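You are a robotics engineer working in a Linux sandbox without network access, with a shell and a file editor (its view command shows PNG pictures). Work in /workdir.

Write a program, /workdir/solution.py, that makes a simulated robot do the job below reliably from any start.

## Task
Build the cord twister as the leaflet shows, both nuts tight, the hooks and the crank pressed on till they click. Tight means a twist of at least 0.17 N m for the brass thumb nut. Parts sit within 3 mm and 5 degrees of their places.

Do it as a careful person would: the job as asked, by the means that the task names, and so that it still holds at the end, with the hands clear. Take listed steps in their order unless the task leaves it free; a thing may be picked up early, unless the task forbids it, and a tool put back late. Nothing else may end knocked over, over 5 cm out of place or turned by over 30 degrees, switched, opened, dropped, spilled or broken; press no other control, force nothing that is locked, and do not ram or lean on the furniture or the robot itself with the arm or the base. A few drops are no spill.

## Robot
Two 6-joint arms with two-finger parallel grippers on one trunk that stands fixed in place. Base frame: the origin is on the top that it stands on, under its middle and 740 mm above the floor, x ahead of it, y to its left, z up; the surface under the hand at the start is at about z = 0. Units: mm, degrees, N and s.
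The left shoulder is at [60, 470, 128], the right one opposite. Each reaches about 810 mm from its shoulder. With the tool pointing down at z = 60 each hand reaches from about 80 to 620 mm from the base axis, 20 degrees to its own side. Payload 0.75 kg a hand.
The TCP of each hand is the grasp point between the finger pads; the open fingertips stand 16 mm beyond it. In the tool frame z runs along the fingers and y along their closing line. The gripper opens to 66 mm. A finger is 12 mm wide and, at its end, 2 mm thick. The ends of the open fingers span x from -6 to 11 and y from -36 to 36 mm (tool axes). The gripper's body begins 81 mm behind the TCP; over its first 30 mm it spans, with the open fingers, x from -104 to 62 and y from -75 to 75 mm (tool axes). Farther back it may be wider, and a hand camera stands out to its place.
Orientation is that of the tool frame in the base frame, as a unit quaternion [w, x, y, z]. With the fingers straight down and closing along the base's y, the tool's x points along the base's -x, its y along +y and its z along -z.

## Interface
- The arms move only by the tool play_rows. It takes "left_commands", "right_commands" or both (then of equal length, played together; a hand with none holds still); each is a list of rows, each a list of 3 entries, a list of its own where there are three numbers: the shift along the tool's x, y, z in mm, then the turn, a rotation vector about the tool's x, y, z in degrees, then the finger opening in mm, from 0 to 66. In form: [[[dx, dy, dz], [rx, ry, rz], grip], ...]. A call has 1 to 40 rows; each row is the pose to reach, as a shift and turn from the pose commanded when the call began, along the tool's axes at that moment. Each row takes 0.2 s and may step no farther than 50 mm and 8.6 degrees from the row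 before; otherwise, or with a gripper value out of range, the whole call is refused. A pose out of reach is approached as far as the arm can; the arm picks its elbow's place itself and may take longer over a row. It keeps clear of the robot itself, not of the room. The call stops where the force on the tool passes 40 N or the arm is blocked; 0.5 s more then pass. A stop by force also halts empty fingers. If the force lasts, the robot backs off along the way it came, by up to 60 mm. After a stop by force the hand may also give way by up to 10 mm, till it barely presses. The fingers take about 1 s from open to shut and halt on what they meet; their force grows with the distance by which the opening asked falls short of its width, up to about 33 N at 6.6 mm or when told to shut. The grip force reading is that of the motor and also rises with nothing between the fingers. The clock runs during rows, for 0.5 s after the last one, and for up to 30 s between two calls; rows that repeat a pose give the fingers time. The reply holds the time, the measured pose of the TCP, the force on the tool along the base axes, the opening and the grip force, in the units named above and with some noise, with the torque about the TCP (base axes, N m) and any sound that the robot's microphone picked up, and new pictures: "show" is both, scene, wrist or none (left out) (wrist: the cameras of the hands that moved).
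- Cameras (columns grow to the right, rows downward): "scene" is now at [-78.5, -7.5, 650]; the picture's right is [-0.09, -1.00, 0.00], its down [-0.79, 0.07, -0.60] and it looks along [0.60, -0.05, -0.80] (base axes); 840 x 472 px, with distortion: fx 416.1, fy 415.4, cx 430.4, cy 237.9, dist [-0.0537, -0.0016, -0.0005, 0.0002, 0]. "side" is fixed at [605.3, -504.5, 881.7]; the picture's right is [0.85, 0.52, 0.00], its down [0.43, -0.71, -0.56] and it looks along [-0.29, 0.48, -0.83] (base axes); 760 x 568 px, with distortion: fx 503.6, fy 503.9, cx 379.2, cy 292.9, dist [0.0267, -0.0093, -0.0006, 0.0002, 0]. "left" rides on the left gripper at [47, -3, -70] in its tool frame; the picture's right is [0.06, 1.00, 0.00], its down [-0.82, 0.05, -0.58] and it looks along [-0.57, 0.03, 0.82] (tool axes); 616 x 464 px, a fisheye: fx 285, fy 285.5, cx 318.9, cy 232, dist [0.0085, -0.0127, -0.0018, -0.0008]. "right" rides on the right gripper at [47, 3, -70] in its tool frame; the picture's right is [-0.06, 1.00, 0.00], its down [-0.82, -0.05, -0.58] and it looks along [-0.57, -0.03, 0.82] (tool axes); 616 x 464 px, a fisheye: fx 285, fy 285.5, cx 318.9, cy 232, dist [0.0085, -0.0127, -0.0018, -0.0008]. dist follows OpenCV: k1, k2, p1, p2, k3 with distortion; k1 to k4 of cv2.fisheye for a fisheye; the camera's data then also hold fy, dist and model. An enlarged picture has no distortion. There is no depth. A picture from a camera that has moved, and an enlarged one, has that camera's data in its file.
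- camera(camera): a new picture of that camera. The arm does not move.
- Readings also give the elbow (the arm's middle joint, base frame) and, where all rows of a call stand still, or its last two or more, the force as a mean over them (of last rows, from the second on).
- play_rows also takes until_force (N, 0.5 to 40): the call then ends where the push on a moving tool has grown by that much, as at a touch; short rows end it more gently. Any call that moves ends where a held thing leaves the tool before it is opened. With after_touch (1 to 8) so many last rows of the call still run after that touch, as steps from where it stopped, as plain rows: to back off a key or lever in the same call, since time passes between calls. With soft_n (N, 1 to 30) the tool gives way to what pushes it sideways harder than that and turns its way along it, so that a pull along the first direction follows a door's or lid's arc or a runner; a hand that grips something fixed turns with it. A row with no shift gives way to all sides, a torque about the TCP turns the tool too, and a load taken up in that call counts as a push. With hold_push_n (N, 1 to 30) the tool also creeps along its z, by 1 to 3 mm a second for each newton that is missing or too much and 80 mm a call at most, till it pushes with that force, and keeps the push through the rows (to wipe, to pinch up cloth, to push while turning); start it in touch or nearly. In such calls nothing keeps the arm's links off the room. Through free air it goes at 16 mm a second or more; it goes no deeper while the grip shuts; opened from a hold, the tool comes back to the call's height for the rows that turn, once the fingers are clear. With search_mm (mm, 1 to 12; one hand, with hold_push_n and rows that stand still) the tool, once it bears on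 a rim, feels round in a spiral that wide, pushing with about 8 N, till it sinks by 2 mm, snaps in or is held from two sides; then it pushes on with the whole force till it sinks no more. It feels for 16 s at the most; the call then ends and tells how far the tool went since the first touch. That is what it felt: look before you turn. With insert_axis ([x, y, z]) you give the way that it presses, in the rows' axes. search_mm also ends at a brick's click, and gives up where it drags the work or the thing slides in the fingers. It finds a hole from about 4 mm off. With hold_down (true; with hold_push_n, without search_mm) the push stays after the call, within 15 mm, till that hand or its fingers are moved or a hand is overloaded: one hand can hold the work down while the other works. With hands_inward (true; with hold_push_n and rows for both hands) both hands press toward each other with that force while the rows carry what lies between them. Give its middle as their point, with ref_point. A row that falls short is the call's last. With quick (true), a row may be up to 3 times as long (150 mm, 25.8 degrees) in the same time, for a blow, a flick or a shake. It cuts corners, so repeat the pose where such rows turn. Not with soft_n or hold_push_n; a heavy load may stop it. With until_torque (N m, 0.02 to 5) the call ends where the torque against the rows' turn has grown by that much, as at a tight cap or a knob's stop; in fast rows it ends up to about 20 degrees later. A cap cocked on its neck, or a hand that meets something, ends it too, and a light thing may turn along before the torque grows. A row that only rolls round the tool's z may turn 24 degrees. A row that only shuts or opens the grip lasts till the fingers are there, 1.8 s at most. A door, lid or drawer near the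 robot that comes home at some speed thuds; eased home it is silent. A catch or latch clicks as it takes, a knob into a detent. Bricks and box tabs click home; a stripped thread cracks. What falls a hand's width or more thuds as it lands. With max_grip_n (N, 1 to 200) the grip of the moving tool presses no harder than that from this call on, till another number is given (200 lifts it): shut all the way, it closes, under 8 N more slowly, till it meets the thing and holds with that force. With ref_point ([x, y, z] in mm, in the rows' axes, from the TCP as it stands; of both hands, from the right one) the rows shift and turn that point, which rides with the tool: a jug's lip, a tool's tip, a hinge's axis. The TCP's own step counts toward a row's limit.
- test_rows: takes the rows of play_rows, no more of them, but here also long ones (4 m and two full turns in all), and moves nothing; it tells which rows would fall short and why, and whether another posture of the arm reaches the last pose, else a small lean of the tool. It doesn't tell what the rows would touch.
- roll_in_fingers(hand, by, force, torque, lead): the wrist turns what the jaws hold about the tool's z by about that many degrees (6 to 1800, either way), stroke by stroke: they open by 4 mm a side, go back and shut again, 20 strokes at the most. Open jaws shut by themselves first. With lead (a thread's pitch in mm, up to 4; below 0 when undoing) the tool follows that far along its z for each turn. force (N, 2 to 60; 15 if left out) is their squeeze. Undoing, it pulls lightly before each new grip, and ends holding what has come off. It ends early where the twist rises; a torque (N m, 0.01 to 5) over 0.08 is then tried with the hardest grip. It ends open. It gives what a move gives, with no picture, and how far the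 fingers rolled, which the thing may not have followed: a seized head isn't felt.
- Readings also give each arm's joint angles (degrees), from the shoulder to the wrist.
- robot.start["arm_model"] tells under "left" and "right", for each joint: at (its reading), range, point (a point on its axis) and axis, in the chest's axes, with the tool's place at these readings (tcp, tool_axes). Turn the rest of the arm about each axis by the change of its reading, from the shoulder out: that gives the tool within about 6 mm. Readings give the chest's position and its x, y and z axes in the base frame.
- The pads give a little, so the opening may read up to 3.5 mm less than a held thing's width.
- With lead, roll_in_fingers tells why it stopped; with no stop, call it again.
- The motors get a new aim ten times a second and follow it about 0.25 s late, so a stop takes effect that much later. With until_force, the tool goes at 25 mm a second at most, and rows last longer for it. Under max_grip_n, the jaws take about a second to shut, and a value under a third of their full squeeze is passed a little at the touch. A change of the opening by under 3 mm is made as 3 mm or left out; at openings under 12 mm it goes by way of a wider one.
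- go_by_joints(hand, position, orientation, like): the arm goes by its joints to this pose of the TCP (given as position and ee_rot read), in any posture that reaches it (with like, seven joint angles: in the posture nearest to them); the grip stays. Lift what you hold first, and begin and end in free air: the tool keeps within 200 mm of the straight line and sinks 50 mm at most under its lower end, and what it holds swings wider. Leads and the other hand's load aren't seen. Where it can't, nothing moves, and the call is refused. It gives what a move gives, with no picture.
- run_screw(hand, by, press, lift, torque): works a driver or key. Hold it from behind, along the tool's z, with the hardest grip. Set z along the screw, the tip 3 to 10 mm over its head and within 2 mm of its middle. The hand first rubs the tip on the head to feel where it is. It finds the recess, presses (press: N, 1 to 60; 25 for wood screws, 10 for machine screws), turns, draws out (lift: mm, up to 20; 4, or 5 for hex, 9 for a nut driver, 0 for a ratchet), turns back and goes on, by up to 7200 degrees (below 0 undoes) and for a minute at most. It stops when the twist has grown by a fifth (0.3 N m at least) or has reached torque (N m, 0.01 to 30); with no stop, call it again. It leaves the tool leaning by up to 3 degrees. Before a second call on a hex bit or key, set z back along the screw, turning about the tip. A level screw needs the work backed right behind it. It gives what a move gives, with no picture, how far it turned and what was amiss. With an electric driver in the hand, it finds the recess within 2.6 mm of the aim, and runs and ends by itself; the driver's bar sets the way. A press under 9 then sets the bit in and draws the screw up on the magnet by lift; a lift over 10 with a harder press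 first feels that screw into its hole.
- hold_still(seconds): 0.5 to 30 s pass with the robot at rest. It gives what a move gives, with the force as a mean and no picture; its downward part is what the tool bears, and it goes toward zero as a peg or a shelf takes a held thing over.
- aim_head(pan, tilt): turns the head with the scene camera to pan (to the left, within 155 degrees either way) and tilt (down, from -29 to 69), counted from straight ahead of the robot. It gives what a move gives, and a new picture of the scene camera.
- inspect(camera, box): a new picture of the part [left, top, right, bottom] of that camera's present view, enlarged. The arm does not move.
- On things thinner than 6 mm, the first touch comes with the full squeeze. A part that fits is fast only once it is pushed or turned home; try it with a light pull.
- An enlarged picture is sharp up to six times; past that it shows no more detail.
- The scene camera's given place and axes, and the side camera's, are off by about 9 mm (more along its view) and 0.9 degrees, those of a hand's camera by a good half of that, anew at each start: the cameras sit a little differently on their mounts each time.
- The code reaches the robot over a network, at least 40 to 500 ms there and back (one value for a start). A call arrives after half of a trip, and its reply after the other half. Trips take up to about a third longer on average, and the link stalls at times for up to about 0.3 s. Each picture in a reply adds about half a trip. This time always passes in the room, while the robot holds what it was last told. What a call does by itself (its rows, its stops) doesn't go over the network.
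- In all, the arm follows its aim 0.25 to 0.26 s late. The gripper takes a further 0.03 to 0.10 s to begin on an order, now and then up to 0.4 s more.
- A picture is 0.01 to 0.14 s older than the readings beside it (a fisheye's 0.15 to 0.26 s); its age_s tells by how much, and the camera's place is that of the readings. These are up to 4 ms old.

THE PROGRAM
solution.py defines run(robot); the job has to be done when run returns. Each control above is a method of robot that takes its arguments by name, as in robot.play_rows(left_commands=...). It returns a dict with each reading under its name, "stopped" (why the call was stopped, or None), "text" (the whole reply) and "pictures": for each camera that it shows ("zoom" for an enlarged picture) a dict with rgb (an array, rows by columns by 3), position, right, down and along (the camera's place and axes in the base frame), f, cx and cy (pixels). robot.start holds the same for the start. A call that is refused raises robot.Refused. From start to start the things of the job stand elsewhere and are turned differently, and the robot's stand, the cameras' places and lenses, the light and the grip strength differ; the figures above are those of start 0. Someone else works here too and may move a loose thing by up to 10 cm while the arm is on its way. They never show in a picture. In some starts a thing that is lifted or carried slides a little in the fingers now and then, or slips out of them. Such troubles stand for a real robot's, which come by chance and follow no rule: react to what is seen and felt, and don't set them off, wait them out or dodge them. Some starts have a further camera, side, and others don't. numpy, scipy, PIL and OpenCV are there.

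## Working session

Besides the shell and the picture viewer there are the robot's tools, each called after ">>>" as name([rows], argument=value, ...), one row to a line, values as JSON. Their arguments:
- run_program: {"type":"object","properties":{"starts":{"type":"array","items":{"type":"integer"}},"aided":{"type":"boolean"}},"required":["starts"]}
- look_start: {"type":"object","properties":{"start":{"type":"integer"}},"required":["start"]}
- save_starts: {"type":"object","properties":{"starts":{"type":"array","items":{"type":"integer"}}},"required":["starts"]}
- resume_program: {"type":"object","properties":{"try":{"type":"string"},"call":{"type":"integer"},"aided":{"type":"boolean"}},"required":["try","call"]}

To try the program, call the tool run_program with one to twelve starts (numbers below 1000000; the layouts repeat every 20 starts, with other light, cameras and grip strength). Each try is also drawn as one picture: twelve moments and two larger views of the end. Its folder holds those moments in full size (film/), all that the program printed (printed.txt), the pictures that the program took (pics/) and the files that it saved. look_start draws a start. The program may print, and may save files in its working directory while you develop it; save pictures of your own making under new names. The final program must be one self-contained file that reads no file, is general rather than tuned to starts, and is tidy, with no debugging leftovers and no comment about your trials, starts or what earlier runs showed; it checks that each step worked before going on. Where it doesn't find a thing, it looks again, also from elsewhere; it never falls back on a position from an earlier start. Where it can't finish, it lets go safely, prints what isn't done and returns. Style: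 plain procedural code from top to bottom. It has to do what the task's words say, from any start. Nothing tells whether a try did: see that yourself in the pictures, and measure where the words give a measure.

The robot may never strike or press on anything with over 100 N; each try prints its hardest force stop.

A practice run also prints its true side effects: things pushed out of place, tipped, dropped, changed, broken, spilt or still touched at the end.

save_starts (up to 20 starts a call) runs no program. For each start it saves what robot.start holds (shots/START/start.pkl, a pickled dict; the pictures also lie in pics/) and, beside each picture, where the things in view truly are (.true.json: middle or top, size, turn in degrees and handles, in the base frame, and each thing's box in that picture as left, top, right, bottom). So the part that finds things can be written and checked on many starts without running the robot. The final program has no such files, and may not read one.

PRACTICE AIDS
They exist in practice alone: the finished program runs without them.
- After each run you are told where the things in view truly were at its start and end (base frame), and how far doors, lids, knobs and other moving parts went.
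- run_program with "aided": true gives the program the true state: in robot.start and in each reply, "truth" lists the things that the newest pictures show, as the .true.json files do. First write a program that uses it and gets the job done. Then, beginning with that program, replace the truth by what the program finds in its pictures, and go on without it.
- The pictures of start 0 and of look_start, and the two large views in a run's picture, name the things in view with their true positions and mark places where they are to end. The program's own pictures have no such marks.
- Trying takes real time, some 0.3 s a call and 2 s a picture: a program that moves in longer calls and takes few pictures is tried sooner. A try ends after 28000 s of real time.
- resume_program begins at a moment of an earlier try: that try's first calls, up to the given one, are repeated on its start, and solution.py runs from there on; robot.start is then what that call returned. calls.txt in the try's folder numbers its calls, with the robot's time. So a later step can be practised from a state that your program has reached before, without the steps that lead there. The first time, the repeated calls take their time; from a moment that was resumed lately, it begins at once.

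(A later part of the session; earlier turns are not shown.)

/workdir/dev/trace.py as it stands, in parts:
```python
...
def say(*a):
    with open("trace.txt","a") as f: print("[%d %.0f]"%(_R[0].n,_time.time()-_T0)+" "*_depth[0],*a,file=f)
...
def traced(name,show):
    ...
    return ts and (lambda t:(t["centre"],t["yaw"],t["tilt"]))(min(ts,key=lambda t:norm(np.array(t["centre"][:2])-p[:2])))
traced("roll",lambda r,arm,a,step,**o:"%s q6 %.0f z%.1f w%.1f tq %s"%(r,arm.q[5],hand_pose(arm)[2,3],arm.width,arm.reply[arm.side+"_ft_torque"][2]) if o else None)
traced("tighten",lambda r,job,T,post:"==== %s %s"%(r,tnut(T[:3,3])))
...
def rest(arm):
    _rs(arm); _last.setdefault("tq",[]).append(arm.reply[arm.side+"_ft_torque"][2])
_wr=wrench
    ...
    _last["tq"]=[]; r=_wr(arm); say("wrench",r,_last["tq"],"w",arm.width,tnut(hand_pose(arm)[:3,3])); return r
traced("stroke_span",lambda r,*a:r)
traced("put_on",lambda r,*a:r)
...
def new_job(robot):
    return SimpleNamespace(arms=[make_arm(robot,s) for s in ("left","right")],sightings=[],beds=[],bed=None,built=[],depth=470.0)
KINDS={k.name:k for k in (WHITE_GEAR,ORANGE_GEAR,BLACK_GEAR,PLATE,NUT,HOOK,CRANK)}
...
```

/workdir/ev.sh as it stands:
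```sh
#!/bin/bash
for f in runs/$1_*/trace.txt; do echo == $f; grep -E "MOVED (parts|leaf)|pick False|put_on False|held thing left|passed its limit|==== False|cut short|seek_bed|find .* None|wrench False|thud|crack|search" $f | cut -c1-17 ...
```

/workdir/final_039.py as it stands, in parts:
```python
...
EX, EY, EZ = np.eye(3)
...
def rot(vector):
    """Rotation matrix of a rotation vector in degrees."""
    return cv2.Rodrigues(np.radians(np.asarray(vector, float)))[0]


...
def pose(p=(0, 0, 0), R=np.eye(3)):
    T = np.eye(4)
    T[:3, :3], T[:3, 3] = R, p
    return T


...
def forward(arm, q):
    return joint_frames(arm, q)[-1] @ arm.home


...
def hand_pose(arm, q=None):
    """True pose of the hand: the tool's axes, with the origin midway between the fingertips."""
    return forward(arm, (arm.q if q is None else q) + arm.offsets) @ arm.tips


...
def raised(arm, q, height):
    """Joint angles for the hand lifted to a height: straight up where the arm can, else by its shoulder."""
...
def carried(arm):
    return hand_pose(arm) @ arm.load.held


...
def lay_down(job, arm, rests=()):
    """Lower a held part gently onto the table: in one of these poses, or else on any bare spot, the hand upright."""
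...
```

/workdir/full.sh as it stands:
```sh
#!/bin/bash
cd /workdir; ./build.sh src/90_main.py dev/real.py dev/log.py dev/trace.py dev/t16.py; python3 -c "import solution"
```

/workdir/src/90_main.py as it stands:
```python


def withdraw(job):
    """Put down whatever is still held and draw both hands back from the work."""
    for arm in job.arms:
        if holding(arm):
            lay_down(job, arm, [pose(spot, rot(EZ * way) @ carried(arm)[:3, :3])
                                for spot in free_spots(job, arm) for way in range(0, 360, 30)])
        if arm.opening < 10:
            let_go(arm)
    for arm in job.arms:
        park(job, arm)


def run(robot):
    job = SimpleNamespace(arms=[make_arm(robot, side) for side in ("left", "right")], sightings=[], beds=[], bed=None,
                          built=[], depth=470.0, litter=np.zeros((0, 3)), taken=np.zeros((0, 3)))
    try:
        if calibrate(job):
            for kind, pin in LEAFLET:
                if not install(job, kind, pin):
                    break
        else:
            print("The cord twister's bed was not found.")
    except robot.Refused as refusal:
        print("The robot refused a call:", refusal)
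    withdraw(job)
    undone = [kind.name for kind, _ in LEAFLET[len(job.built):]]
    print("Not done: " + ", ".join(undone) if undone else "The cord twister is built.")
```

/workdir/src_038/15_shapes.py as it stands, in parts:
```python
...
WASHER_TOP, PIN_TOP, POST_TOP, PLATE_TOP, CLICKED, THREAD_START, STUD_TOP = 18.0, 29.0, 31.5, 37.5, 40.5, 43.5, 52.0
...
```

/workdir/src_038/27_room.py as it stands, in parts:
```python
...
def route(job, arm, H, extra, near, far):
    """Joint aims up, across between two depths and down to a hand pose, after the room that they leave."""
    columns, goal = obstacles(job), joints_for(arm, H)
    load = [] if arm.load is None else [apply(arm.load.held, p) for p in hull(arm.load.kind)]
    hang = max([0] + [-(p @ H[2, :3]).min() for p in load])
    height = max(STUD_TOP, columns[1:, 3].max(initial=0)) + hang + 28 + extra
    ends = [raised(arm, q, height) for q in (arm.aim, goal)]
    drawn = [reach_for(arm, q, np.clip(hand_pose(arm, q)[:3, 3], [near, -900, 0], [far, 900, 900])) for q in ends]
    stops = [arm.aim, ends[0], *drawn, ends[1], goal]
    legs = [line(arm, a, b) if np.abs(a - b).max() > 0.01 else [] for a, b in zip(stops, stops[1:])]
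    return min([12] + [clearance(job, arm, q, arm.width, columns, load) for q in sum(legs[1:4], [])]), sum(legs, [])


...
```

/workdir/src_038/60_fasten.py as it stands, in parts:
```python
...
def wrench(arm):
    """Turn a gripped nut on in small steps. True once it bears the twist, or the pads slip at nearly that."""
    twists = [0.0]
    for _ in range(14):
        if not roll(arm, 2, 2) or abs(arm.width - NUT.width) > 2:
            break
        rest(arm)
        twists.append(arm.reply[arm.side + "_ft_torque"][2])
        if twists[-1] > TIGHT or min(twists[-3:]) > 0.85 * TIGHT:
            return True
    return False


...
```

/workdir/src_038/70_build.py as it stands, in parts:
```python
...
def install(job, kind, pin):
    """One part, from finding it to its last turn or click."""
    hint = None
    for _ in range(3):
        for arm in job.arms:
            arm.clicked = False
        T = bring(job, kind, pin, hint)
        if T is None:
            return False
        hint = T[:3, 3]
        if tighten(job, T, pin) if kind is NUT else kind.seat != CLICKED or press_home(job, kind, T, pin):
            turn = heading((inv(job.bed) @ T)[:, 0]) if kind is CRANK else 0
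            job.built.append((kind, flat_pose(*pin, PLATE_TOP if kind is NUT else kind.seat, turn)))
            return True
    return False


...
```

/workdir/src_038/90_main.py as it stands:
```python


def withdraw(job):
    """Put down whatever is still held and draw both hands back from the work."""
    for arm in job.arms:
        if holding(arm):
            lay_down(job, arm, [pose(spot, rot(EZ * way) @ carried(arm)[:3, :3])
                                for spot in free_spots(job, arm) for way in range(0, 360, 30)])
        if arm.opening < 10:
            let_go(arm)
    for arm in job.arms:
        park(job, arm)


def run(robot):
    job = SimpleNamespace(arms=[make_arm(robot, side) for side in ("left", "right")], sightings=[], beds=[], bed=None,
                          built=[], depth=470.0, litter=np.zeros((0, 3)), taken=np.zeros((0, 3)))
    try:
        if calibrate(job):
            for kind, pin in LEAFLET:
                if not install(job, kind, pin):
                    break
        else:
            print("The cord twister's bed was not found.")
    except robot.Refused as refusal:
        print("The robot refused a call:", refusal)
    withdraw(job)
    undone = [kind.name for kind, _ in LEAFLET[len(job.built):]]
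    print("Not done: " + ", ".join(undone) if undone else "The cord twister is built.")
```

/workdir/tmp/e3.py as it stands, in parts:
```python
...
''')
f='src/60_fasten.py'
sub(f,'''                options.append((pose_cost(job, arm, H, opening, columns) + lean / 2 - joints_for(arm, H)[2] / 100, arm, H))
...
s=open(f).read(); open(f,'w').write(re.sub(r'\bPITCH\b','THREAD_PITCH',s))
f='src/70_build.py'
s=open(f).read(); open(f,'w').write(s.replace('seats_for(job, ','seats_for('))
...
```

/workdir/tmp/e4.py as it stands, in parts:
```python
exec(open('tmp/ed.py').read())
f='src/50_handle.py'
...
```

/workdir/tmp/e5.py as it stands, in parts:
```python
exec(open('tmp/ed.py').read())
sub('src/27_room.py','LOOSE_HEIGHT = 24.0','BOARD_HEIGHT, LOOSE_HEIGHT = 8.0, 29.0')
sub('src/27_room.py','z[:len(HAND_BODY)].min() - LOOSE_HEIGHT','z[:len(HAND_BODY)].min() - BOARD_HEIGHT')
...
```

```bash
cd /workdir && cat tmp/ed.py && python3 - <<'EOF'
exec(open('tmp/ed.py').read())
import inspect
def rep(f,a,b):
    s=open(f).read(); assert s.count(a)==1,(f,a,s.count(a)); open(f,'w').write(s.replace(a,b))
rep('src/27_room.py','''    height = max(STUD_TOP, columns[1:, 3].max(initial=0)) + hang + 28 + extra
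    ends = [raised(arm, q, height) for q in (arm.aim, goal)]
''','''    ends = [raised(arm, q, job.top + hang + 30 + extra) for q in (arm.aim, goal)]
''')
rep('src/70_build.py','''    """One part, from finding it to its last turn or click."""
    hint = None
''','''    """One part, from finding it to its last turn or click. From now on the hands travel above its top."""
    job.top, hint = max([job.top] + [kind.seat + column[3] for column in kind.columns]), None
''')
rep('src/90_main.py','''            lay_down(job, arm, [pose(spot, rot(EZ * way) @ carried(arm)[:3, :3])
                                for spot in free_spots(job, arm) for way in range(0, 360, 30)])
''','''            lay_down(job, arm)
''')
rep('src/90_main.py','built=[], depth=470.0, litter','built=[], top=STUD_TOP, depth=470.0, litter')
rep('src/60_fasten.py','''        twists.append(arm.reply[arm.side + "_ft_torque"][2])
''','''        twists.append(-forward(arm, arm.q)[:3, 2] @ arm.reply[arm.side + "_ft_torque"])
''')
rep('dev/trace.py','''w%.1f tq %s"%(r,arm.q[5],hand_pose(arm)[2,3],arm.width,arm.reply[arm.side+"_ft_torque"][2])''','''w%.1f tq %s ax %.3f"%(r,arm.q[5],hand_pose(arm)[2,3],arm.width,arm.reply[arm.side+"_ft_torque"][2],-forward(arm,arm.q)[:3,2]@arm.reply[arm.side+"_ft_torque"])''')
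rep('dev/trace.py','''.append(arm.reply[arm.side+"_ft_torque"][2])''','''.append(round(float(-forward(arm,arm.q)[:3,2]@arm.reply[arm.side+"_ft_torque"]),2))''')
rep('dev/trace.py','''traced("stroke_span"''','''_lf=lift
def lift(arm,by):
    z=hand_pose(arm)[2,3]; r=_lf(arm,by)
    if by>5: say("lift",r,"%.1f"%(hand_pose(arm)[2,3]-z),arm.side,"load" if arm.load else "empty","lag",(arm.q-arm.aim).round(1))
    return r
traced("stroke_span"''')
rep('dev/trace.py','built=[],depth=470.0)','built=[],depth=470.0,top=STUD_TOP)')
EOF
grep -n "columns=" src/15_shapes.py; awk 'length>120' src/*.py; ./full.sh
```

```text
def sub(f,a,b):
    s=open(f).read(); assert s.count(a)==1,(f,a,s.count(a)); open(f,'w').write(s.replace(a,b))
85:    columns=[(0, 0, 17.5, 12)],
90:    name="orange gear", shape=[(gear(12), "orange"), ([SHAFT], "any")], columns=[(0, 0, 17.5, 12), (0, 0, 4, 34)],
94:    name="black gear", shape=[(gear(18), "dark"), ([SHAFT], "any")], columns=[(0, 0, 25, 12), (0, 0, 4, 34)],
101:    columns=[(x, 0, 18, 6) for x in range(-100, 109, 16)] + [(-60, 20, 20, 6), (-60, -20, 20, 6)],
110:    columns=[(0, 0, 12, 14)],
116:    columns=[(0, 0, 8, 39)],
123:    columns=[(0, 0, 9, 20), (17, 0, 7, 19), (30, 0, 7.5, 40)],
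```

>>> run_program(starts=[1378,80,83,85,87,89,92,95,97,98], aided=true)

```text
start 1378: the program ran to its end; ended at 2117 s after 1029 calls; force stops 0; side effects: none; picture: runs/044_start1378/film.png
truly, at the start (base frame, mm): cord twister bed middle [262.0, 29.0, 26.0], turned 11.0 degrees; plain white gear middle [332.0, 192.0, 12.0], turned -23.0 degrees; plain white gear middle [381.0, 343.0, 12.0], turned -82.0 degrees; orange hook gear middle [400.0, 415.0, 22.0], turned 67.0 degrees; orange hook gear middle [272.0, 163.0, 23.0], turned -116.0 degrees; orange hook gear middle [267.0, 238.0, 23.0], turned 74.0 degrees; large black gear middle [305.0, 358.0, 23.0], turned -87.0 degrees; cover plate middle [314.0, -398.0, 17.0], turned -1.0 degrees; brass thumb nut middle [267.0, -181.0, 7.0], turned 176.0 degrees; brass thumb nut middle [255.0, -264.0, 13.0], turned 52.0 degrees; red hook middle [337.0, -302.0, 14.0], turned 56.0 degrees; red hook middle [313.0, -226.0, 14.0], turned -39.0 degrees; red hook middle [465.0, -354.0, 8.0], turned 176.0 degrees; black crank middle [181.0, -250.0, 16.0], turned 178.0 degrees; parts board middle [309.0, 283.0, 7.0], turned -87.0 degrees; leaflet middle [570.0, -20.0, 133.0], turned -90.0 degrees
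truly, at the end (base frame, mm): cord twister bed middle [261.0, 34.0, 26.0], turned 10.0 degrees; plain white gear middle [217.0, 26.0, 24.0], turned -65.0 degrees; plain white gear middle [276.0, 37.0, 24.0], turned -64.0 degrees; orange hook gear middle [197.0, 49.0, 35.0], turned 97.0 degrees; orange hook gear middle [206.0, -2.0, 35.0], turned -169.0 degrees; orange hook gear middle [247.0, 32.0, 35.0], turned 99.0 degrees; large black gear middle [314.0, 44.0, 35.0], turned -130.0 degrees; cover plate middle [266.0, 36.0, 34.0], turned 10.0 degrees; brass thumb nut middle [156.0, 15.0, 44.0], turned 154.0 degrees; brass thumb nut middle [373.0, 55.0, 44.0], turned -42.0 degrees; red hook middle [206.0, -2.0, 60.0], turned -111.0 degrees; red hook middle [247.0, 32.0, 60.0], turned 94.0 degrees; red hook middle [197.0, 49.0, 60.0], turned -173.0 degrees; black crank middle [304.0, 55.0, 60.0], turned 131.0 degrees; yellow t-shirt middle [312.0, 591.0, 32.0], its own corners (two of the hem, then the upper outer ends) [[391.0, 595.0, 1.0], [319.0, 587.0, 1.0], [262.0, 689.0, 1.0], [367.0, 514.0, 1.0]], the middle of its top edge [228.0, 614.0, 5.0], 20% lying open; parts board middle [316.0, -328.0, 10.0], turned -91.0 degrees
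The cord twister is built.

start 80: the program ran to its end; ended at 1876 s after 952 calls; force stops 0; side effects: none; picture: runs/044_start80/film.png
truly, at the start (base frame, mm): cord twister bed middle [339.0, -14.0, 26.0], turned -25.0 degrees; plain white gear middle [384.0, 183.0, 12.0], turned -176.0 degrees; plain white gear middle [309.0, 225.0, 12.0], turned 8.0 degrees; orange hook gear middle [427.0, 367.0, 23.0], turned -110.0 degrees; orange hook gear middle [442.0, 144.0, 20.0], turned -16.0 degrees; orange hook gear middle [413.0, 285.0, 23.0], turned -134.0 degrees; large black gear middle [304.0, 360.0, 23.0], turned 26.0 degrees; cover plate middle [333.0, -371.0, 17.0], turned -5.0 degrees; brass thumb nut middle [410.0, -314.0, 13.0], turned 80.0 degrees; brass thumb nut middle [330.0, -268.0, 13.0], turned -156.0 degrees; red hook middle [306.0, -214.0, 14.0], turned -167.0 degrees; red hook middle [415.0, -196.0, 14.0], turned 34.0 degrees; red hook middle [381.0, -264.0, 14.0], turned 108.0 degrees; black crank middle [229.0, -248.0, 14.0], turned 91.0 degrees; parts board middle [361.0, 279.0, 7.0], turned -91.0 degrees; parts board middle [339.0, -302.0, 10.0], turned -95.0 degrees
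truly, at the end (base frame, mm): cord twister bed middle [336.0, -16.0, 26.0], turned -29.0 degrees; plain white gear middle [296.0, 6.0, 24.0], turned 165.0 degrees; plain white gear middle [349.0, -23.0, 24.0], turned -14.0 degrees; orange hook gear middle [296.0, 37.0, 35.0], turned -145.0 degrees; orange hook gear middle [270.0, -9.0, 35.0], turned -63.0 degrees; orange hook gear middle [323.0, -8.0, 35.0], turned -149.0 degrees; large black gear middle [383.0, -42.0, 35.0], turned -11.0 degrees; cover plate middle [340.0, -17.0, 34.0], turned -29.0 degrees; brass thumb nut middle [435.0, -71.0, 44.0], turned 20.0 degrees; brass thumb nut middle [243.0, 36.0, 44.0], turned 170.0 degrees; red hook middle [323.0, -8.0, 60.0], turned -155.0 degrees; red hook middle [270.0, -9.0, 60.0], turned 13.0 degrees; red hook middle [296.0, 37.0, 60.0], turned -94.0 degrees; black crank middle [372.0, -52.0, 60.0], turned -136.0 degrees; yellow t-shirt middle [362.0, 591.0, 32.0], its own corners (two of the hem, then the upper outer ends) [[441.0, 596.0, 1.0], [369.0, 587.0, 1.0], [312.0, 689.0, 1.0], [417.0, 514.0, 1.0]], the middle of its top edge [278.0, 614.0, 5.0], 20% lying open; parts board middle [339.0, -301.0, 10.0], turned -95.0 degrees
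The cord twister is built.

start 83: the program ran to its end; ended at 1857 s after 969 calls; force stops 0; side effects: none; picture: runs/044_start83/film.png
truly, at the start (base frame, mm): cord twister bed middle [280.0, 12.0, 26.0], turned -30.0 degrees; plain white gear middle [470.0, 403.0, 6.0], turned -123.0 degrees; plain white gear middle [427.0, 244.0, 12.0], turned -164.0 degrees; orange hook gear middle [347.0, 274.0, 23.0], turned 45.0 degrees; orange hook gear middle [378.0, 178.0, 23.0], turned -148.0 degrees; orange hook gear middle [256.0, 212.0, 23.0], turned -139.0 degrees; large black gear middle [370.0, 367.0, 23.0], turned 70.0 degrees; cover plate middle [315.0, -385.0, 17.0], turned 0.0 degrees; brass thumb nut middle [369.0, -186.0, 10.0], turned -7.0 degrees; brass thumb nut middle [303.0, -284.0, 13.0], turned 130.0 degrees; red hook middle [413.0, -294.0, 14.0], turned -26.0 degrees; red hook middle [271.0, -205.0, 14.0], turned -157.0 degrees; red hook middle [432.0, -203.0, 14.0], turned 105.0 degrees; black crank middle [107.0, -190.0, 8.0], turned -90.0 degrees; parts board middle [316.0, 267.0, 7.0], turned -90.0 degrees; parts board middle [315.0, -315.0, 10.0], turned -90.0 degrees
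truly, at the end (base frame, mm): cord twister bed middle [279.0, 13.0, 26.0], turned -33.0 degrees; plain white gear middle [293.0, 4.0, 24.0], turned 162.0 degrees; plain white gear middle [242.0, 37.0, 24.0], turned -18.0 degrees; orange hook gear middle [215.0, 24.0, 35.0], turned -63.0 degrees; orange hook gear middle [243.0, 68.0, 35.0], turned 177.0 degrees; orange hook gear middle [267.0, 21.0, 35.0], turned -153.0 degrees; large black gear middle [325.0, -17.0, 35.0], turned 27.0 degrees; cover plate middle [283.0, 11.0, 34.0], turned -33.0 degrees; brass thumb nut middle [190.0, 71.0, 44.0], turned -32.0 degrees; brass thumb nut middle [375.0, -49.0, 44.0], turned 77.0 degrees; red hook middle [215.0, 24.0, 60.0], turned 44.0 degrees; red hook middle [267.0, 21.0, 60.0], turned -71.0 degrees; red hook middle [243.0, 68.0, 60.0], turned -107.0 degrees; black crank middle [320.0, -30.0, 60.0], turned -110.0 degrees; yellow t-shirt middle [312.0, 591.0, 32.0], its own corners (two of the hem, then the upper outer ends) [[391.0, 595.0, 1.0], [319.0, 587.0, 1.0], [262.0, 689.0, 1.0], [367.0, 514.0, 1.0]], the middle of its top edge [228.0, 614.0, 5.0], 20% lying open; parts board middle [315.0, -315.0, 10.0], turned -90.0 degrees
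The cord twister is built.

start 85: the program ran to its end; ended at 2120 s after 1063 calls; force stops 0; side effects: none; picture: runs/044_start85/film.png
truly, at the start (base frame, mm): cord twister bed middle [328.0, -32.0, 26.0], turned 42.0 degrees; plain white gear middle [428.0, 287.0, 12.0], turned -32.0 degrees; plain white gear middle [354.0, 148.0, 10.0], turned -59.0 degrees; orange hook gear middle [467.0, 405.0, 21.0], turned -124.0 degrees; orange hook gear middle [420.0, 192.0, 23.0], turned 116.0 degrees; orange hook gear middle [311.0, 272.0, 23.0], turned -89.0 degrees; large black gear middle [380.0, 387.0, 23.0], turned -75.0 degrees; cover plate middle [344.0, -399.0, 17.0], turned -5.0 degrees; brass thumb nut middle [519.0, -311.0, 7.0], turned -156.0 degrees; brass thumb nut middle [342.0, -291.0, 13.0], turned 170.0 degrees; red hook middle [386.0, -301.0, 14.0], turned 114.0 degrees; red hook middle [310.0, -218.0, 14.0], turned 6.0 degrees; red hook middle [435.0, -317.0, 14.0], turned 101.0 degrees; black crank middle [242.0, -305.0, 14.0], turned -3.0 degrees; parts board middle [365.0, 275.0, 7.0], turned -90.0 degrees; parts board middle [351.0, -330.0, 10.0], turned -95.0 degrees
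truly, at the end (base frame, mm): cord twister bed middle [326.0, -31.0, 26.0], turned 44.0 degrees; plain white gear middle [294.0, -63.0, 24.0], turned -121.0 degrees; plain white gear middle [337.0, -20.0, 24.0], turned -91.0 degrees; orange hook gear middle [301.0, -92.0, 35.0], turned 74.0 degrees; orange hook gear middle [265.0, -54.0, 35.0], turned 132.0 degrees; orange hook gear middle [316.0, -41.0, 35.0], turned -164.0 degrees; large black gear middle [364.0, 6.0, 35.0], turned -116.0 degrees; cover plate middle [329.0, -27.0, 34.0], turned 44.0 degrees; brass thumb nut middle [408.0, 48.0, 44.0], turned 138.0 degrees; brass thumb nut middle [250.0, -105.0, 44.0], turned 125.0 degrees; red hook middle [301.0, -92.0, 60.0], turned -112.0 degrees; red hook middle [316.0, -41.0, 60.0], turned 12.0 degrees; red hook middle [265.0, -54.0, 60.0], turned -5.0 degrees; black crank middle [357.0, -6.0, 60.0], turned -120.0 degrees; yellow t-shirt middle [362.0, 591.0, 32.0], its own corners (two of the hem, then the upper outer ends) [[441.0, 596.0, 1.0], [369.0, 587.0, 1.0], [312.0, 689.0, 1.0], [417.0, 514.0, 1.0]], the middle of its top edge [278.0, 614.0, 5.0], 20% lying open; parts board middle [354.0, -329.0, 10.0], turned -95.0 degrees
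The cord twister is built.

start 87: the program ran to its end; ended at 1853 s after 988 calls; force stops 0; side effects: none; picture: runs/044_start87/film.png
truly, at the start (base frame, mm): cord twister bed middle [290.0, -37.0, 26.0], turned -18.0 degrees; plain white gear middle [400.0, 275.0, 12.0], turned -90.0 degrees; plain white gear middle [265.0, 148.0, 10.0], turned -110.0 degrees; orange hook gear middle [250.0, 386.0, 23.0], turned 152.0 degrees; orange hook gear middle [438.0, 412.0, 20.0], turned 22.0 degrees; orange hook gear middle [257.0, 255.0, 23.0], turned 55.0 degrees; large black gear middle [365.0, 151.0, 22.0], turned -21.0 degrees; cover plate middle [315.0, -385.0, 17.0], turned 0.0 degrees; brass thumb nut middle [410.0, -213.0, 13.0], turned 114.0 degrees; brass thumb nut middle [273.0, -200.0, 13.0], turned -45.0 degrees; red hook middle [339.0, -298.0, 14.0], turned 143.0 degrees; red hook middle [251.0, -248.0, 14.0], turned -172.0 degrees; red hook middle [353.0, -220.0, 14.0], turned 134.0 degrees; black crank middle [214.0, -309.0, 14.0], turned -112.0 degrees; parts board middle [315.0, -315.0, 10.0], turned -90.0 degrees; leaflet middle [575.0, -39.0, 133.0], turned -91.0 degrees
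truly, at the end (base frame, mm): cord twister bed middle [288.0, -42.0, 26.0], turned -18.0 degrees; plain white gear middle [245.0, -28.0, 24.0], turned -124.0 degrees; plain white gear middle [303.0, -47.0, 24.0], turned -94.0 degrees; orange hook gear middle [222.0, -48.0, 35.0], turned 72.0 degrees; orange hook gear middle [239.0, 2.0, 35.0], turned 42.0 degrees; orange hook gear middle [274.0, -37.0, 35.0], turned 72.0 degrees; large black gear middle [339.0, -58.0, 35.0], turned 5.0 degrees; cover plate middle [293.0, -43.0, 34.0], turned -18.0 degrees; brass thumb nut middle [396.0, -77.0, 44.0], turned 62.0 degrees; brass thumb nut middle [187.0, -9.0, 44.0], turned -13.0 degrees; red hook middle [239.0, 2.0, 60.0], turned 43.0 degrees; red hook middle [222.0, -48.0, 60.0], turned -128.0 degrees; red hook middle [274.0, -37.0, 60.0], turned -158.0 degrees; black crank middle [328.0, -68.0, 60.0], turned -138.0 degrees; yellow t-shirt middle [312.0, 591.0, 32.0], its own corners (two of the hem, then the upper outer ends) [[391.0, 595.0, 1.0], [319.0, 587.0, 1.0], [263.0, 689.0, 1.0], [367.0, 514.0, 1.0]], the middle of its top edge [228.0, 614.0, 5.0], 20% lying open; parts board middle [316.0, -313.0, 10.0], turned -90.0 degrees
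The cord twister is built.

start 89: the program ran to its end; ended at 2506 s after 1156 calls; force stops 0; side effects: none; picture: runs/044_start89/film.png
truly, at the start (base frame, mm): cord twister bed middle [258.0, -31.0, 26.0], turned 30.0 degrees; plain white gear middle [252.0, 286.0, 12.0], turned 5.0 degrees; plain white gear middle [332.0, 189.0, 12.0], turned 39.0 degrees; orange hook gear middle [258.0, 218.0, 23.0], turned 86.0 degrees; orange hook gear middle [346.0, 273.0, 23.0], turned -164.0 degrees; orange hook gear middle [421.0, 252.0, 23.0], turned 98.0 degrees; large black gear middle [278.0, 355.0, 23.0], turned 23.0 degrees; cover plate middle [315.0, -385.0, 17.0], turned 0.0 degrees; brass thumb nut middle [436.0, -295.0, 13.0], turned -63.0 degrees; brass thumb nut middle [391.0, -277.0, 13.0], turned 29.0 degrees; red hook middle [276.0, -226.0, 14.0], turned -19.0 degrees; red hook middle [268.0, -450.0, 8.0], turned -87.0 degrees; red hook middle [365.0, -181.0, 8.0], turned 171.0 degrees; black crank middle [40.0, -223.0, 8.0], turned -100.0 degrees; parts board middle [315.0, -315.0, 10.0], turned -90.0 degrees; parts board middle [307.0, 271.0, 7.0], turned -95.0 degrees
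truly, at the end (base frame, mm): cord twister bed middle [256.0, -28.0, 26.0], turned 32.0 degrees; plain white gear middle [219.0, -52.0, 24.0], turned 15.0 degrees; plain white gear middle [270.0, -20.0, 24.0], turned 48.0 degrees; orange hook gear middle [244.0, -36.0, 35.0], turned -28.0 degrees; orange hook gear middle [220.0, -82.0, 35.0], turned -118.0 degrees; orange hook gear middle [192.0, -38.0, 35.0], turned 128.0 degrees; large black gear middle [302.0, 0.0, 35.0], turned -8.0 degrees; cover plate middle [260.0, -25.0, 34.0], turned 32.0 degrees; brass thumb nut middle [167.0, -85.0, 44.0], turned -129.0 degrees; brass thumb nut middle [353.0, 32.0, 44.0], turned -5.0 degrees; red hook middle [220.0, -82.0, 60.0], turned 15.0 degrees; red hook middle [244.0, -36.0, 60.0], turned -96.0 degrees; red hook middle [191.0, -38.0, 60.0], turned -113.0 degrees; black crank middle [295.0, -12.0, 60.0], turned -120.0 degrees; yellow t-shirt middle [312.0, 591.0, 32.0], its own corners (two of the hem, then the upper outer ends) [[391.0, 595.0, 1.0], [319.0, 587.0, 1.0], [263.0, 689.0, 1.0], [367.0, 514.0, 1.0]], the middle of its top edge [228.0, 614.0, 5.0], 20% lying open; parts board middle [315.0, -315.0, 10.0], turned -90.0 degrees
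The cord twister is built.

start 92: the program ran to its end; ended at 2238 s after 1052 calls; force stops 0; side effects: none; picture: runs/044_start92/film.png
truly, at the start (base frame, mm): cord twister bed middle [360.0, 76.0, 26.0], turned 22.0 degrees; plain white gear middle [438.0, 214.0, 12.0], turned -8.0 degrees; plain white gear middle [470.0, 397.0, 12.0], turned 171.0 degrees; orange hook gear middle [369.0, 439.0, 23.0], turned 81.0 degrees; orange hook gear middle [313.0, 219.0, 23.0], turned -156.0 degrees; orange hook gear middle [312.0, 327.0, 23.0], turned 130.0 degrees; large black gear middle [380.0, 362.0, 23.0], turned -79.0 degrees; cover plate middle [349.0, -350.0, 17.0], turned -6.0 degrees; brass thumb nut middle [490.0, -135.0, 7.0], turned -93.0 degrees; brass thumb nut middle [331.0, -226.0, 13.0], turned -81.0 degrees; red hook middle [435.0, -262.0, 14.0], turned -82.0 degrees; red hook middle [387.0, -173.0, 14.0], turned -178.0 degrees; red hook middle [334.0, -183.0, 14.0], turned 27.0 degrees; black crank middle [252.0, -144.0, 12.0], turned 139.0 degrees; parts board middle [365.0, 325.0, 7.0], turned -90.0 degrees; parts board middle [356.0, -280.0, 10.0], turned -96.0 degrees
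truly, at the end (base frame, mm): cord twister bed middle [356.0, 82.0, 26.0], turned 23.0 degrees; plain white gear middle [370.0, 88.0, 24.0], turned -22.0 degrees; plain white gear middle [314.0, 65.0, 24.0], turned 128.0 degrees; orange hook gear middle [290.0, 83.0, 35.0], turned 22.0 degrees; orange hook gear middle [310.0, 35.0, 35.0], turned 172.0 degrees; orange hook gear middle [342.0, 76.0, 35.0], turned 171.0 degrees; large black gear middle [405.0, 103.0, 35.0], turned -116.0 degrees; cover plate middle [359.0, 82.0, 34.0], turned 23.0 degrees; brass thumb nut middle [461.0, 126.0, 44.0], turned -136.0 degrees; brass thumb nut middle [258.0, 41.0, 44.0], turned -106.0 degrees; red hook middle [342.0, 76.0, 60.0], turned -176.0 degrees; red hook middle [290.0, 83.0, 60.0], turned -144.0 degrees; red hook middle [310.0, 34.0, 60.0], turned -147.0 degrees; black crank middle [417.0, 95.0, 60.0], turned -34.0 degrees; parts board middle [364.0, 325.0, 7.0], turned -90.0 degrees; yellow t-shirt middle [362.0, 641.0, 32.0], its own corners (two of the hem, then the upper outer ends) [[441.0, 645.0, 1.0], [369.0, 637.0, 1.0], [313.0, 739.0, 1.0], [417.0, 564.0, 1.0]], the middle of its top edge [278.0, 664.0, 5.0], 20% lying open
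The cord twister is built.

start 95: the program ran to its end; ended at 2194 s after 1054 calls; force stops 2, the hardest at 41 N; side effects: none; picture: runs/044_start95/film.png
truly, at the start (base frame, mm): cord twister bed middle [348.0, 8.0, 26.0], turned 154.0 degrees; plain white gear middle [454.0, 266.0, 12.0], turned -107.0 degrees; plain white gear middle [343.0, 198.0, 12.0], turned 95.0 degrees; orange hook gear middle [456.0, 448.0, 21.0], turned 171.0 degrees; orange hook gear middle [426.0, 185.0, 21.0], turned 84.0 degrees; orange hook gear middle [428.0, 364.0, 23.0], turned -70.0 degrees; large black gear middle [332.0, 411.0, 23.0], turned 67.0 degrees; cover plate middle [322.0, -342.0, 17.0], turned -13.0 degrees; brass thumb nut middle [518.0, -286.0, 7.0], turned -140.0 degrees; brass thumb nut middle [317.0, -218.0, 13.0], turned -93.0 degrees; red hook middle [323.0, -260.0, 14.0], turned 82.0 degrees; red hook middle [318.0, -145.0, 8.0], turned -21.0 degrees; red hook middle [395.0, -174.0, 14.0], turned 44.0 degrees; black crank middle [262.0, -219.0, 14.0], turned 110.0 degrees; leaflet middle [620.0, 29.0, 133.0], turned -91.0 degrees; parts board middle [338.0, -273.0, 10.0], turned -103.0 degrees
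truly, at the end (base frame, mm): cord twister bed middle [346.0, 7.0, 26.0], turned 150.0 degrees; plain white gear middle [385.0, -15.0, 24.0], turned 134.0 degrees; plain white gear middle [332.0, 15.0, 24.0], turned 15.0 degrees; orange hook gear middle [359.0, 0.0, 35.0], turned -150.0 degrees; orange hook gear middle [411.0, 0.0, 35.0], turned 179.0 degrees; orange hook gear middle [385.0, -45.0, 35.0], turned -120.0 degrees; large black gear middle [300.0, 35.0, 35.0], turned 9.0 degrees; cover plate middle [341.0, 10.0, 34.0], turned 149.0 degrees; brass thumb nut middle [438.0, -46.0, 44.0], turned -180.0 degrees; brass thumb nut middle [248.0, 65.0, 44.0], turned -128.0 degrees; red hook middle [384.0, -46.0, 60.0], turned -160.0 degrees; red hook middle [359.0, 0.0, 60.0], turned 82.0 degrees; red hook middle [411.0, 0.0, 60.0], turned -179.0 degrees; black crank middle [304.0, 48.0, 60.0], turned 73.0 degrees; parts board middle [355.0, 313.0, 7.0], turned -88.0 degrees; parts board middle [339.0, -274.0, 10.0], turned -103.0 degrees
The cord twister is built.

start 97: the program ran to its end; ended at 3007 s after 1315 calls; force stops 0; side effects: none; picture: runs/044_start97/film.png
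truly, at the start (base frame, mm): cord twister bed middle [278.0, -39.0, 26.0], turned 17.0 degrees; plain white gear middle [414.0, 146.0, 10.0], turned -156.0 degrees; plain white gear middle [310.0, 147.0, 10.0], turned 5.0 degrees; orange hook gear middle [349.0, 330.0, 23.0], turned 132.0 degrees; orange hook gear middle [400.0, 200.0, 23.0], turned -90.0 degrees; orange hook gear middle [267.0, 297.0, 23.0], turned 11.0 degrees; large black gear middle [277.0, 389.0, 23.0], turned 52.0 degrees; cover plate middle [312.0, -422.0, 17.0], turned -2.0 degrees; brass thumb nut middle [299.0, -310.0, 13.0], turned -83.0 degrees; brass thumb nut middle [377.0, -316.0, 13.0], turned -91.0 degrees; red hook middle [461.0, -276.0, 11.0], turned -125.0 degrees; red hook middle [261.0, -342.0, 14.0], turned -9.0 degrees; red hook middle [299.0, -354.0, 14.0], turned -114.0 degrees; black crank middle [159.0, -289.0, 13.0], turned 43.0 degrees; parts board middle [315.0, 275.0, 7.0], turned -90.0 degrees; leaflet middle [570.0, -20.0, 133.0], turned -90.0 degrees
truly, at the end (base frame, mm): cord twister bed middle [277.0, -43.0, 26.0], turned 15.0 degrees; plain white gear middle [293.0, -40.0, 24.0], turned -59.0 degrees; plain white gear middle [234.0, -55.0, 24.0], turned -89.0 degrees; orange hook gear middle [226.0, -85.0, 35.0], turned 76.0 degrees; orange hook gear middle [212.0, -34.0, 35.0], turned -134.0 degrees; orange hook gear middle [263.0, -47.0, 35.0], turned 42.0 degrees; large black gear middle [329.0, -29.0, 35.0], turned 15.0 degrees; cover plate middle [280.0, -42.0, 34.0], turned 15.0 degrees; brass thumb nut middle [387.0, -13.0, 44.0], turned -39.0 degrees; brass thumb nut middle [175.0, -72.0, 44.0], turned -99.0 degrees; red hook middle [212.0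, -34.0, 60.0], turned -100.0 degrees; red hook middle [263.0, -47.0, 60.0], turned -96.0 degrees; red hook middle [226.0, -85.0, 60.0], turned -108.0 degrees; black crank middle [328.0, -43.0, 60.0], turned -93.0 degrees; parts board middle [315.0, -351.0, 10.0], turned -92.0 degrees; yellow t-shirt middle [312.0, 591.0, 32.0], its own corners (two of the hem, then the upper outer ends) [[391.0, 595.0, 1.0], [319.0, 587.0, 1.0], [263.0, 689.0, 1.0], [367.0, 514.0, 1.0]], the middle of its top edge [228.0, 614.0, 5.0], 20% lying open
The cord twister is built.

start 98: the program ran to its end; ended at 2266 s after 1190 calls; force stops 0; side effects: none; picture: runs/044_start98/film.png
truly, at the start (base frame, mm): cord twister bed middle [262.0, 29.0, 26.0], turned 11.0 degrees; plain white gear middle [332.0, 192.0, 12.0], turned -23.0 degrees; plain white gear middle [381.0, 343.0, 12.0], turned -82.0 degrees; orange hook gear middle [400.0, 415.0, 22.0], turned 67.0 degrees; orange hook gear middle [272.0, 163.0, 23.0], turned -116.0 degrees; orange hook gear middle [267.0, 238.0, 23.0], turned 74.0 degrees; large black gear middle [305.0, 358.0, 23.0], turned -87.0 degrees; cover plate middle [314.0, -398.0, 17.0], turned -1.0 degrees; brass thumb nut middle [267.0, -181.0, 7.0], turned 176.0 degrees; brass thumb nut middle [255.0, -264.0, 13.0], turned 52.0 degrees; red hook middle [337.0, -302.0, 14.0], turned 56.0 degrees; red hook middle [313.0, -226.0, 14.0], turned -39.0 degrees; red hook middle [465.0, -354.0, 8.0], turned 176.0 degrees; black crank middle [181.0, -250.0, 16.0], turned 178.0 degrees; parts board middle [309.0, 283.0, 7.0], turned -87.0 degrees; leaflet middle [570.0, -20.0, 133.0], turned -90.0 degrees
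truly, at the end (base frame, mm): cord twister bed middle [260.0, 33.0, 26.0], turned 11.0 degrees; plain white gear middle [216.0, 25.0, 24.0], turned -1.0 degrees; plain white gear middle [275.0, 36.0, 24.0], turned -64.0 degrees; orange hook gear middle [206.0, -4.0, 35.0], turned 41.0 degrees; orange hook gear middle [246.0, 31.0, 35.0], turned -51.0 degrees; orange hook gear middle [196.0, 48.0, 35.0], turned 68.0 degrees; large black gear middle [313.0, 44.0, 35.0], turned -128.0 degrees; cover plate middle [265.0, 35.0, 34.0], turned 11.0 degrees; brass thumb nut middle [156.0, 12.0, 44.0], turned 162.0 degrees; brass thumb nut middle [372.0, 56.0, 44.0], turned 5.0 degrees; red hook middle [196.0, 48.0, 60.0], turned 45.0 degrees; red hook middle [206.0, -4.0, 60.0], turned -109.0 degrees; red hook middle [246.0, 31.0, 60.0], turned 25.0 degrees; black crank middle [319.0, 31.0, 60.0], turned -62.0 degrees; yellow t-shirt middle [312.0, 591.0, 32.0], its own corners (two of the hem, then the upper outer ends) [[391.0, 595.0, 1.0], [319.0, 587.0, 1.0], [262.0, 689.0, 1.0], [367.0, 514.0, 1.0]], the middle of its top edge [228.0, 614.0, 5.0], 20% lying open; parts board middle [316.0, -328.0, 10.0], turned -91.0 degrees
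The cord twister is built.
```

```bash
cd /workdir; ./ev.sh 044
```

```text
== runs/044_start1378/trace.txt
[741 1640]   !! MOVED parts board [4. 0. 2.]
[742 1642]   !! MOVED parts board [-3.  0. -2.]
== runs/044_start80/trace.txt
== runs/044_start83/trace.txt
== runs/044_start85/trace.txt
[789 1745]  !! MOVED parts board [3. 0. 0.]
== runs/044_start87/trace.txt
== runs/044_start89/trace.txt
== runs/044_start92/trace.txt
[624 1316]       >> cut short left [65. 66. 15.  2. 90. 21.] [-0.3  3.7 -8.1 -0.3  3.9 -1.1]
== runs/044_start95/trace.txt
[514 1044]  wrench False [0.14, 0.27, 0.2, 0.14, 0.16, 0.14, 0.08, 0.07, 0.08, 0.01, 0.08, 0.04, 0.12, 0.17] w 22.1 ([439.0, -47.0, 44.0], -174.0, 0)
[912 2041]    !! MOVED parts board [3. 1. 0.]
[919 2054]   !! MOVED parts board [-2.  2. -2.]
[921 2056]  pick False w11.0
[941 2099]        >> play_rows stopped in row 2 (right hand): the force on the tool passed its limit at 41 N (the readings are from after the stop); the commanded pose is
[941 2099]        >> cut short right [ 50.   3. 126.   1.  50. -58.] [-0.2 -6.5 -0.6  0.   0.8 -0.3]
[945 2103]  pick False w11.0
[969 2178]        >> play_rows stopped in row 5 (right hand): the force on the tool passed its limit at 40 N (the readings are from after the stop); the commanded pose is
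[969 2178]        >> cut short right [ 44.  15. 111.   9.  72.  18.] [-0.3 -4.3 -0.8  0.4  1.1 -0.9]
[973 2183]  pick False w11.0
[997 2254]     !! MOVED parts board [ 0. -3.  2.]
== runs/044_start97/trace.txt
[668 1325]  pick False w38.2
[1181 2816]    !! MOVED parts board [3. 1. 0.]
== runs/044_start98/trace.txt
[660 1353]  wrench False [0.21, 0.25, 0.23, 0.21, 0.25, 0.12, 0.13, 0.17, 0.14, 0.12, 0.07, 0.08, 0.16, 0.22] w 22.3 ([156.0, 12.0, 44.0], 162.0, 0)
[1037 2216]   !! MOVED parts board [4. 0. 0.]
[1038 2217]   !! MOVED parts board [-3.  0.  0.]
```

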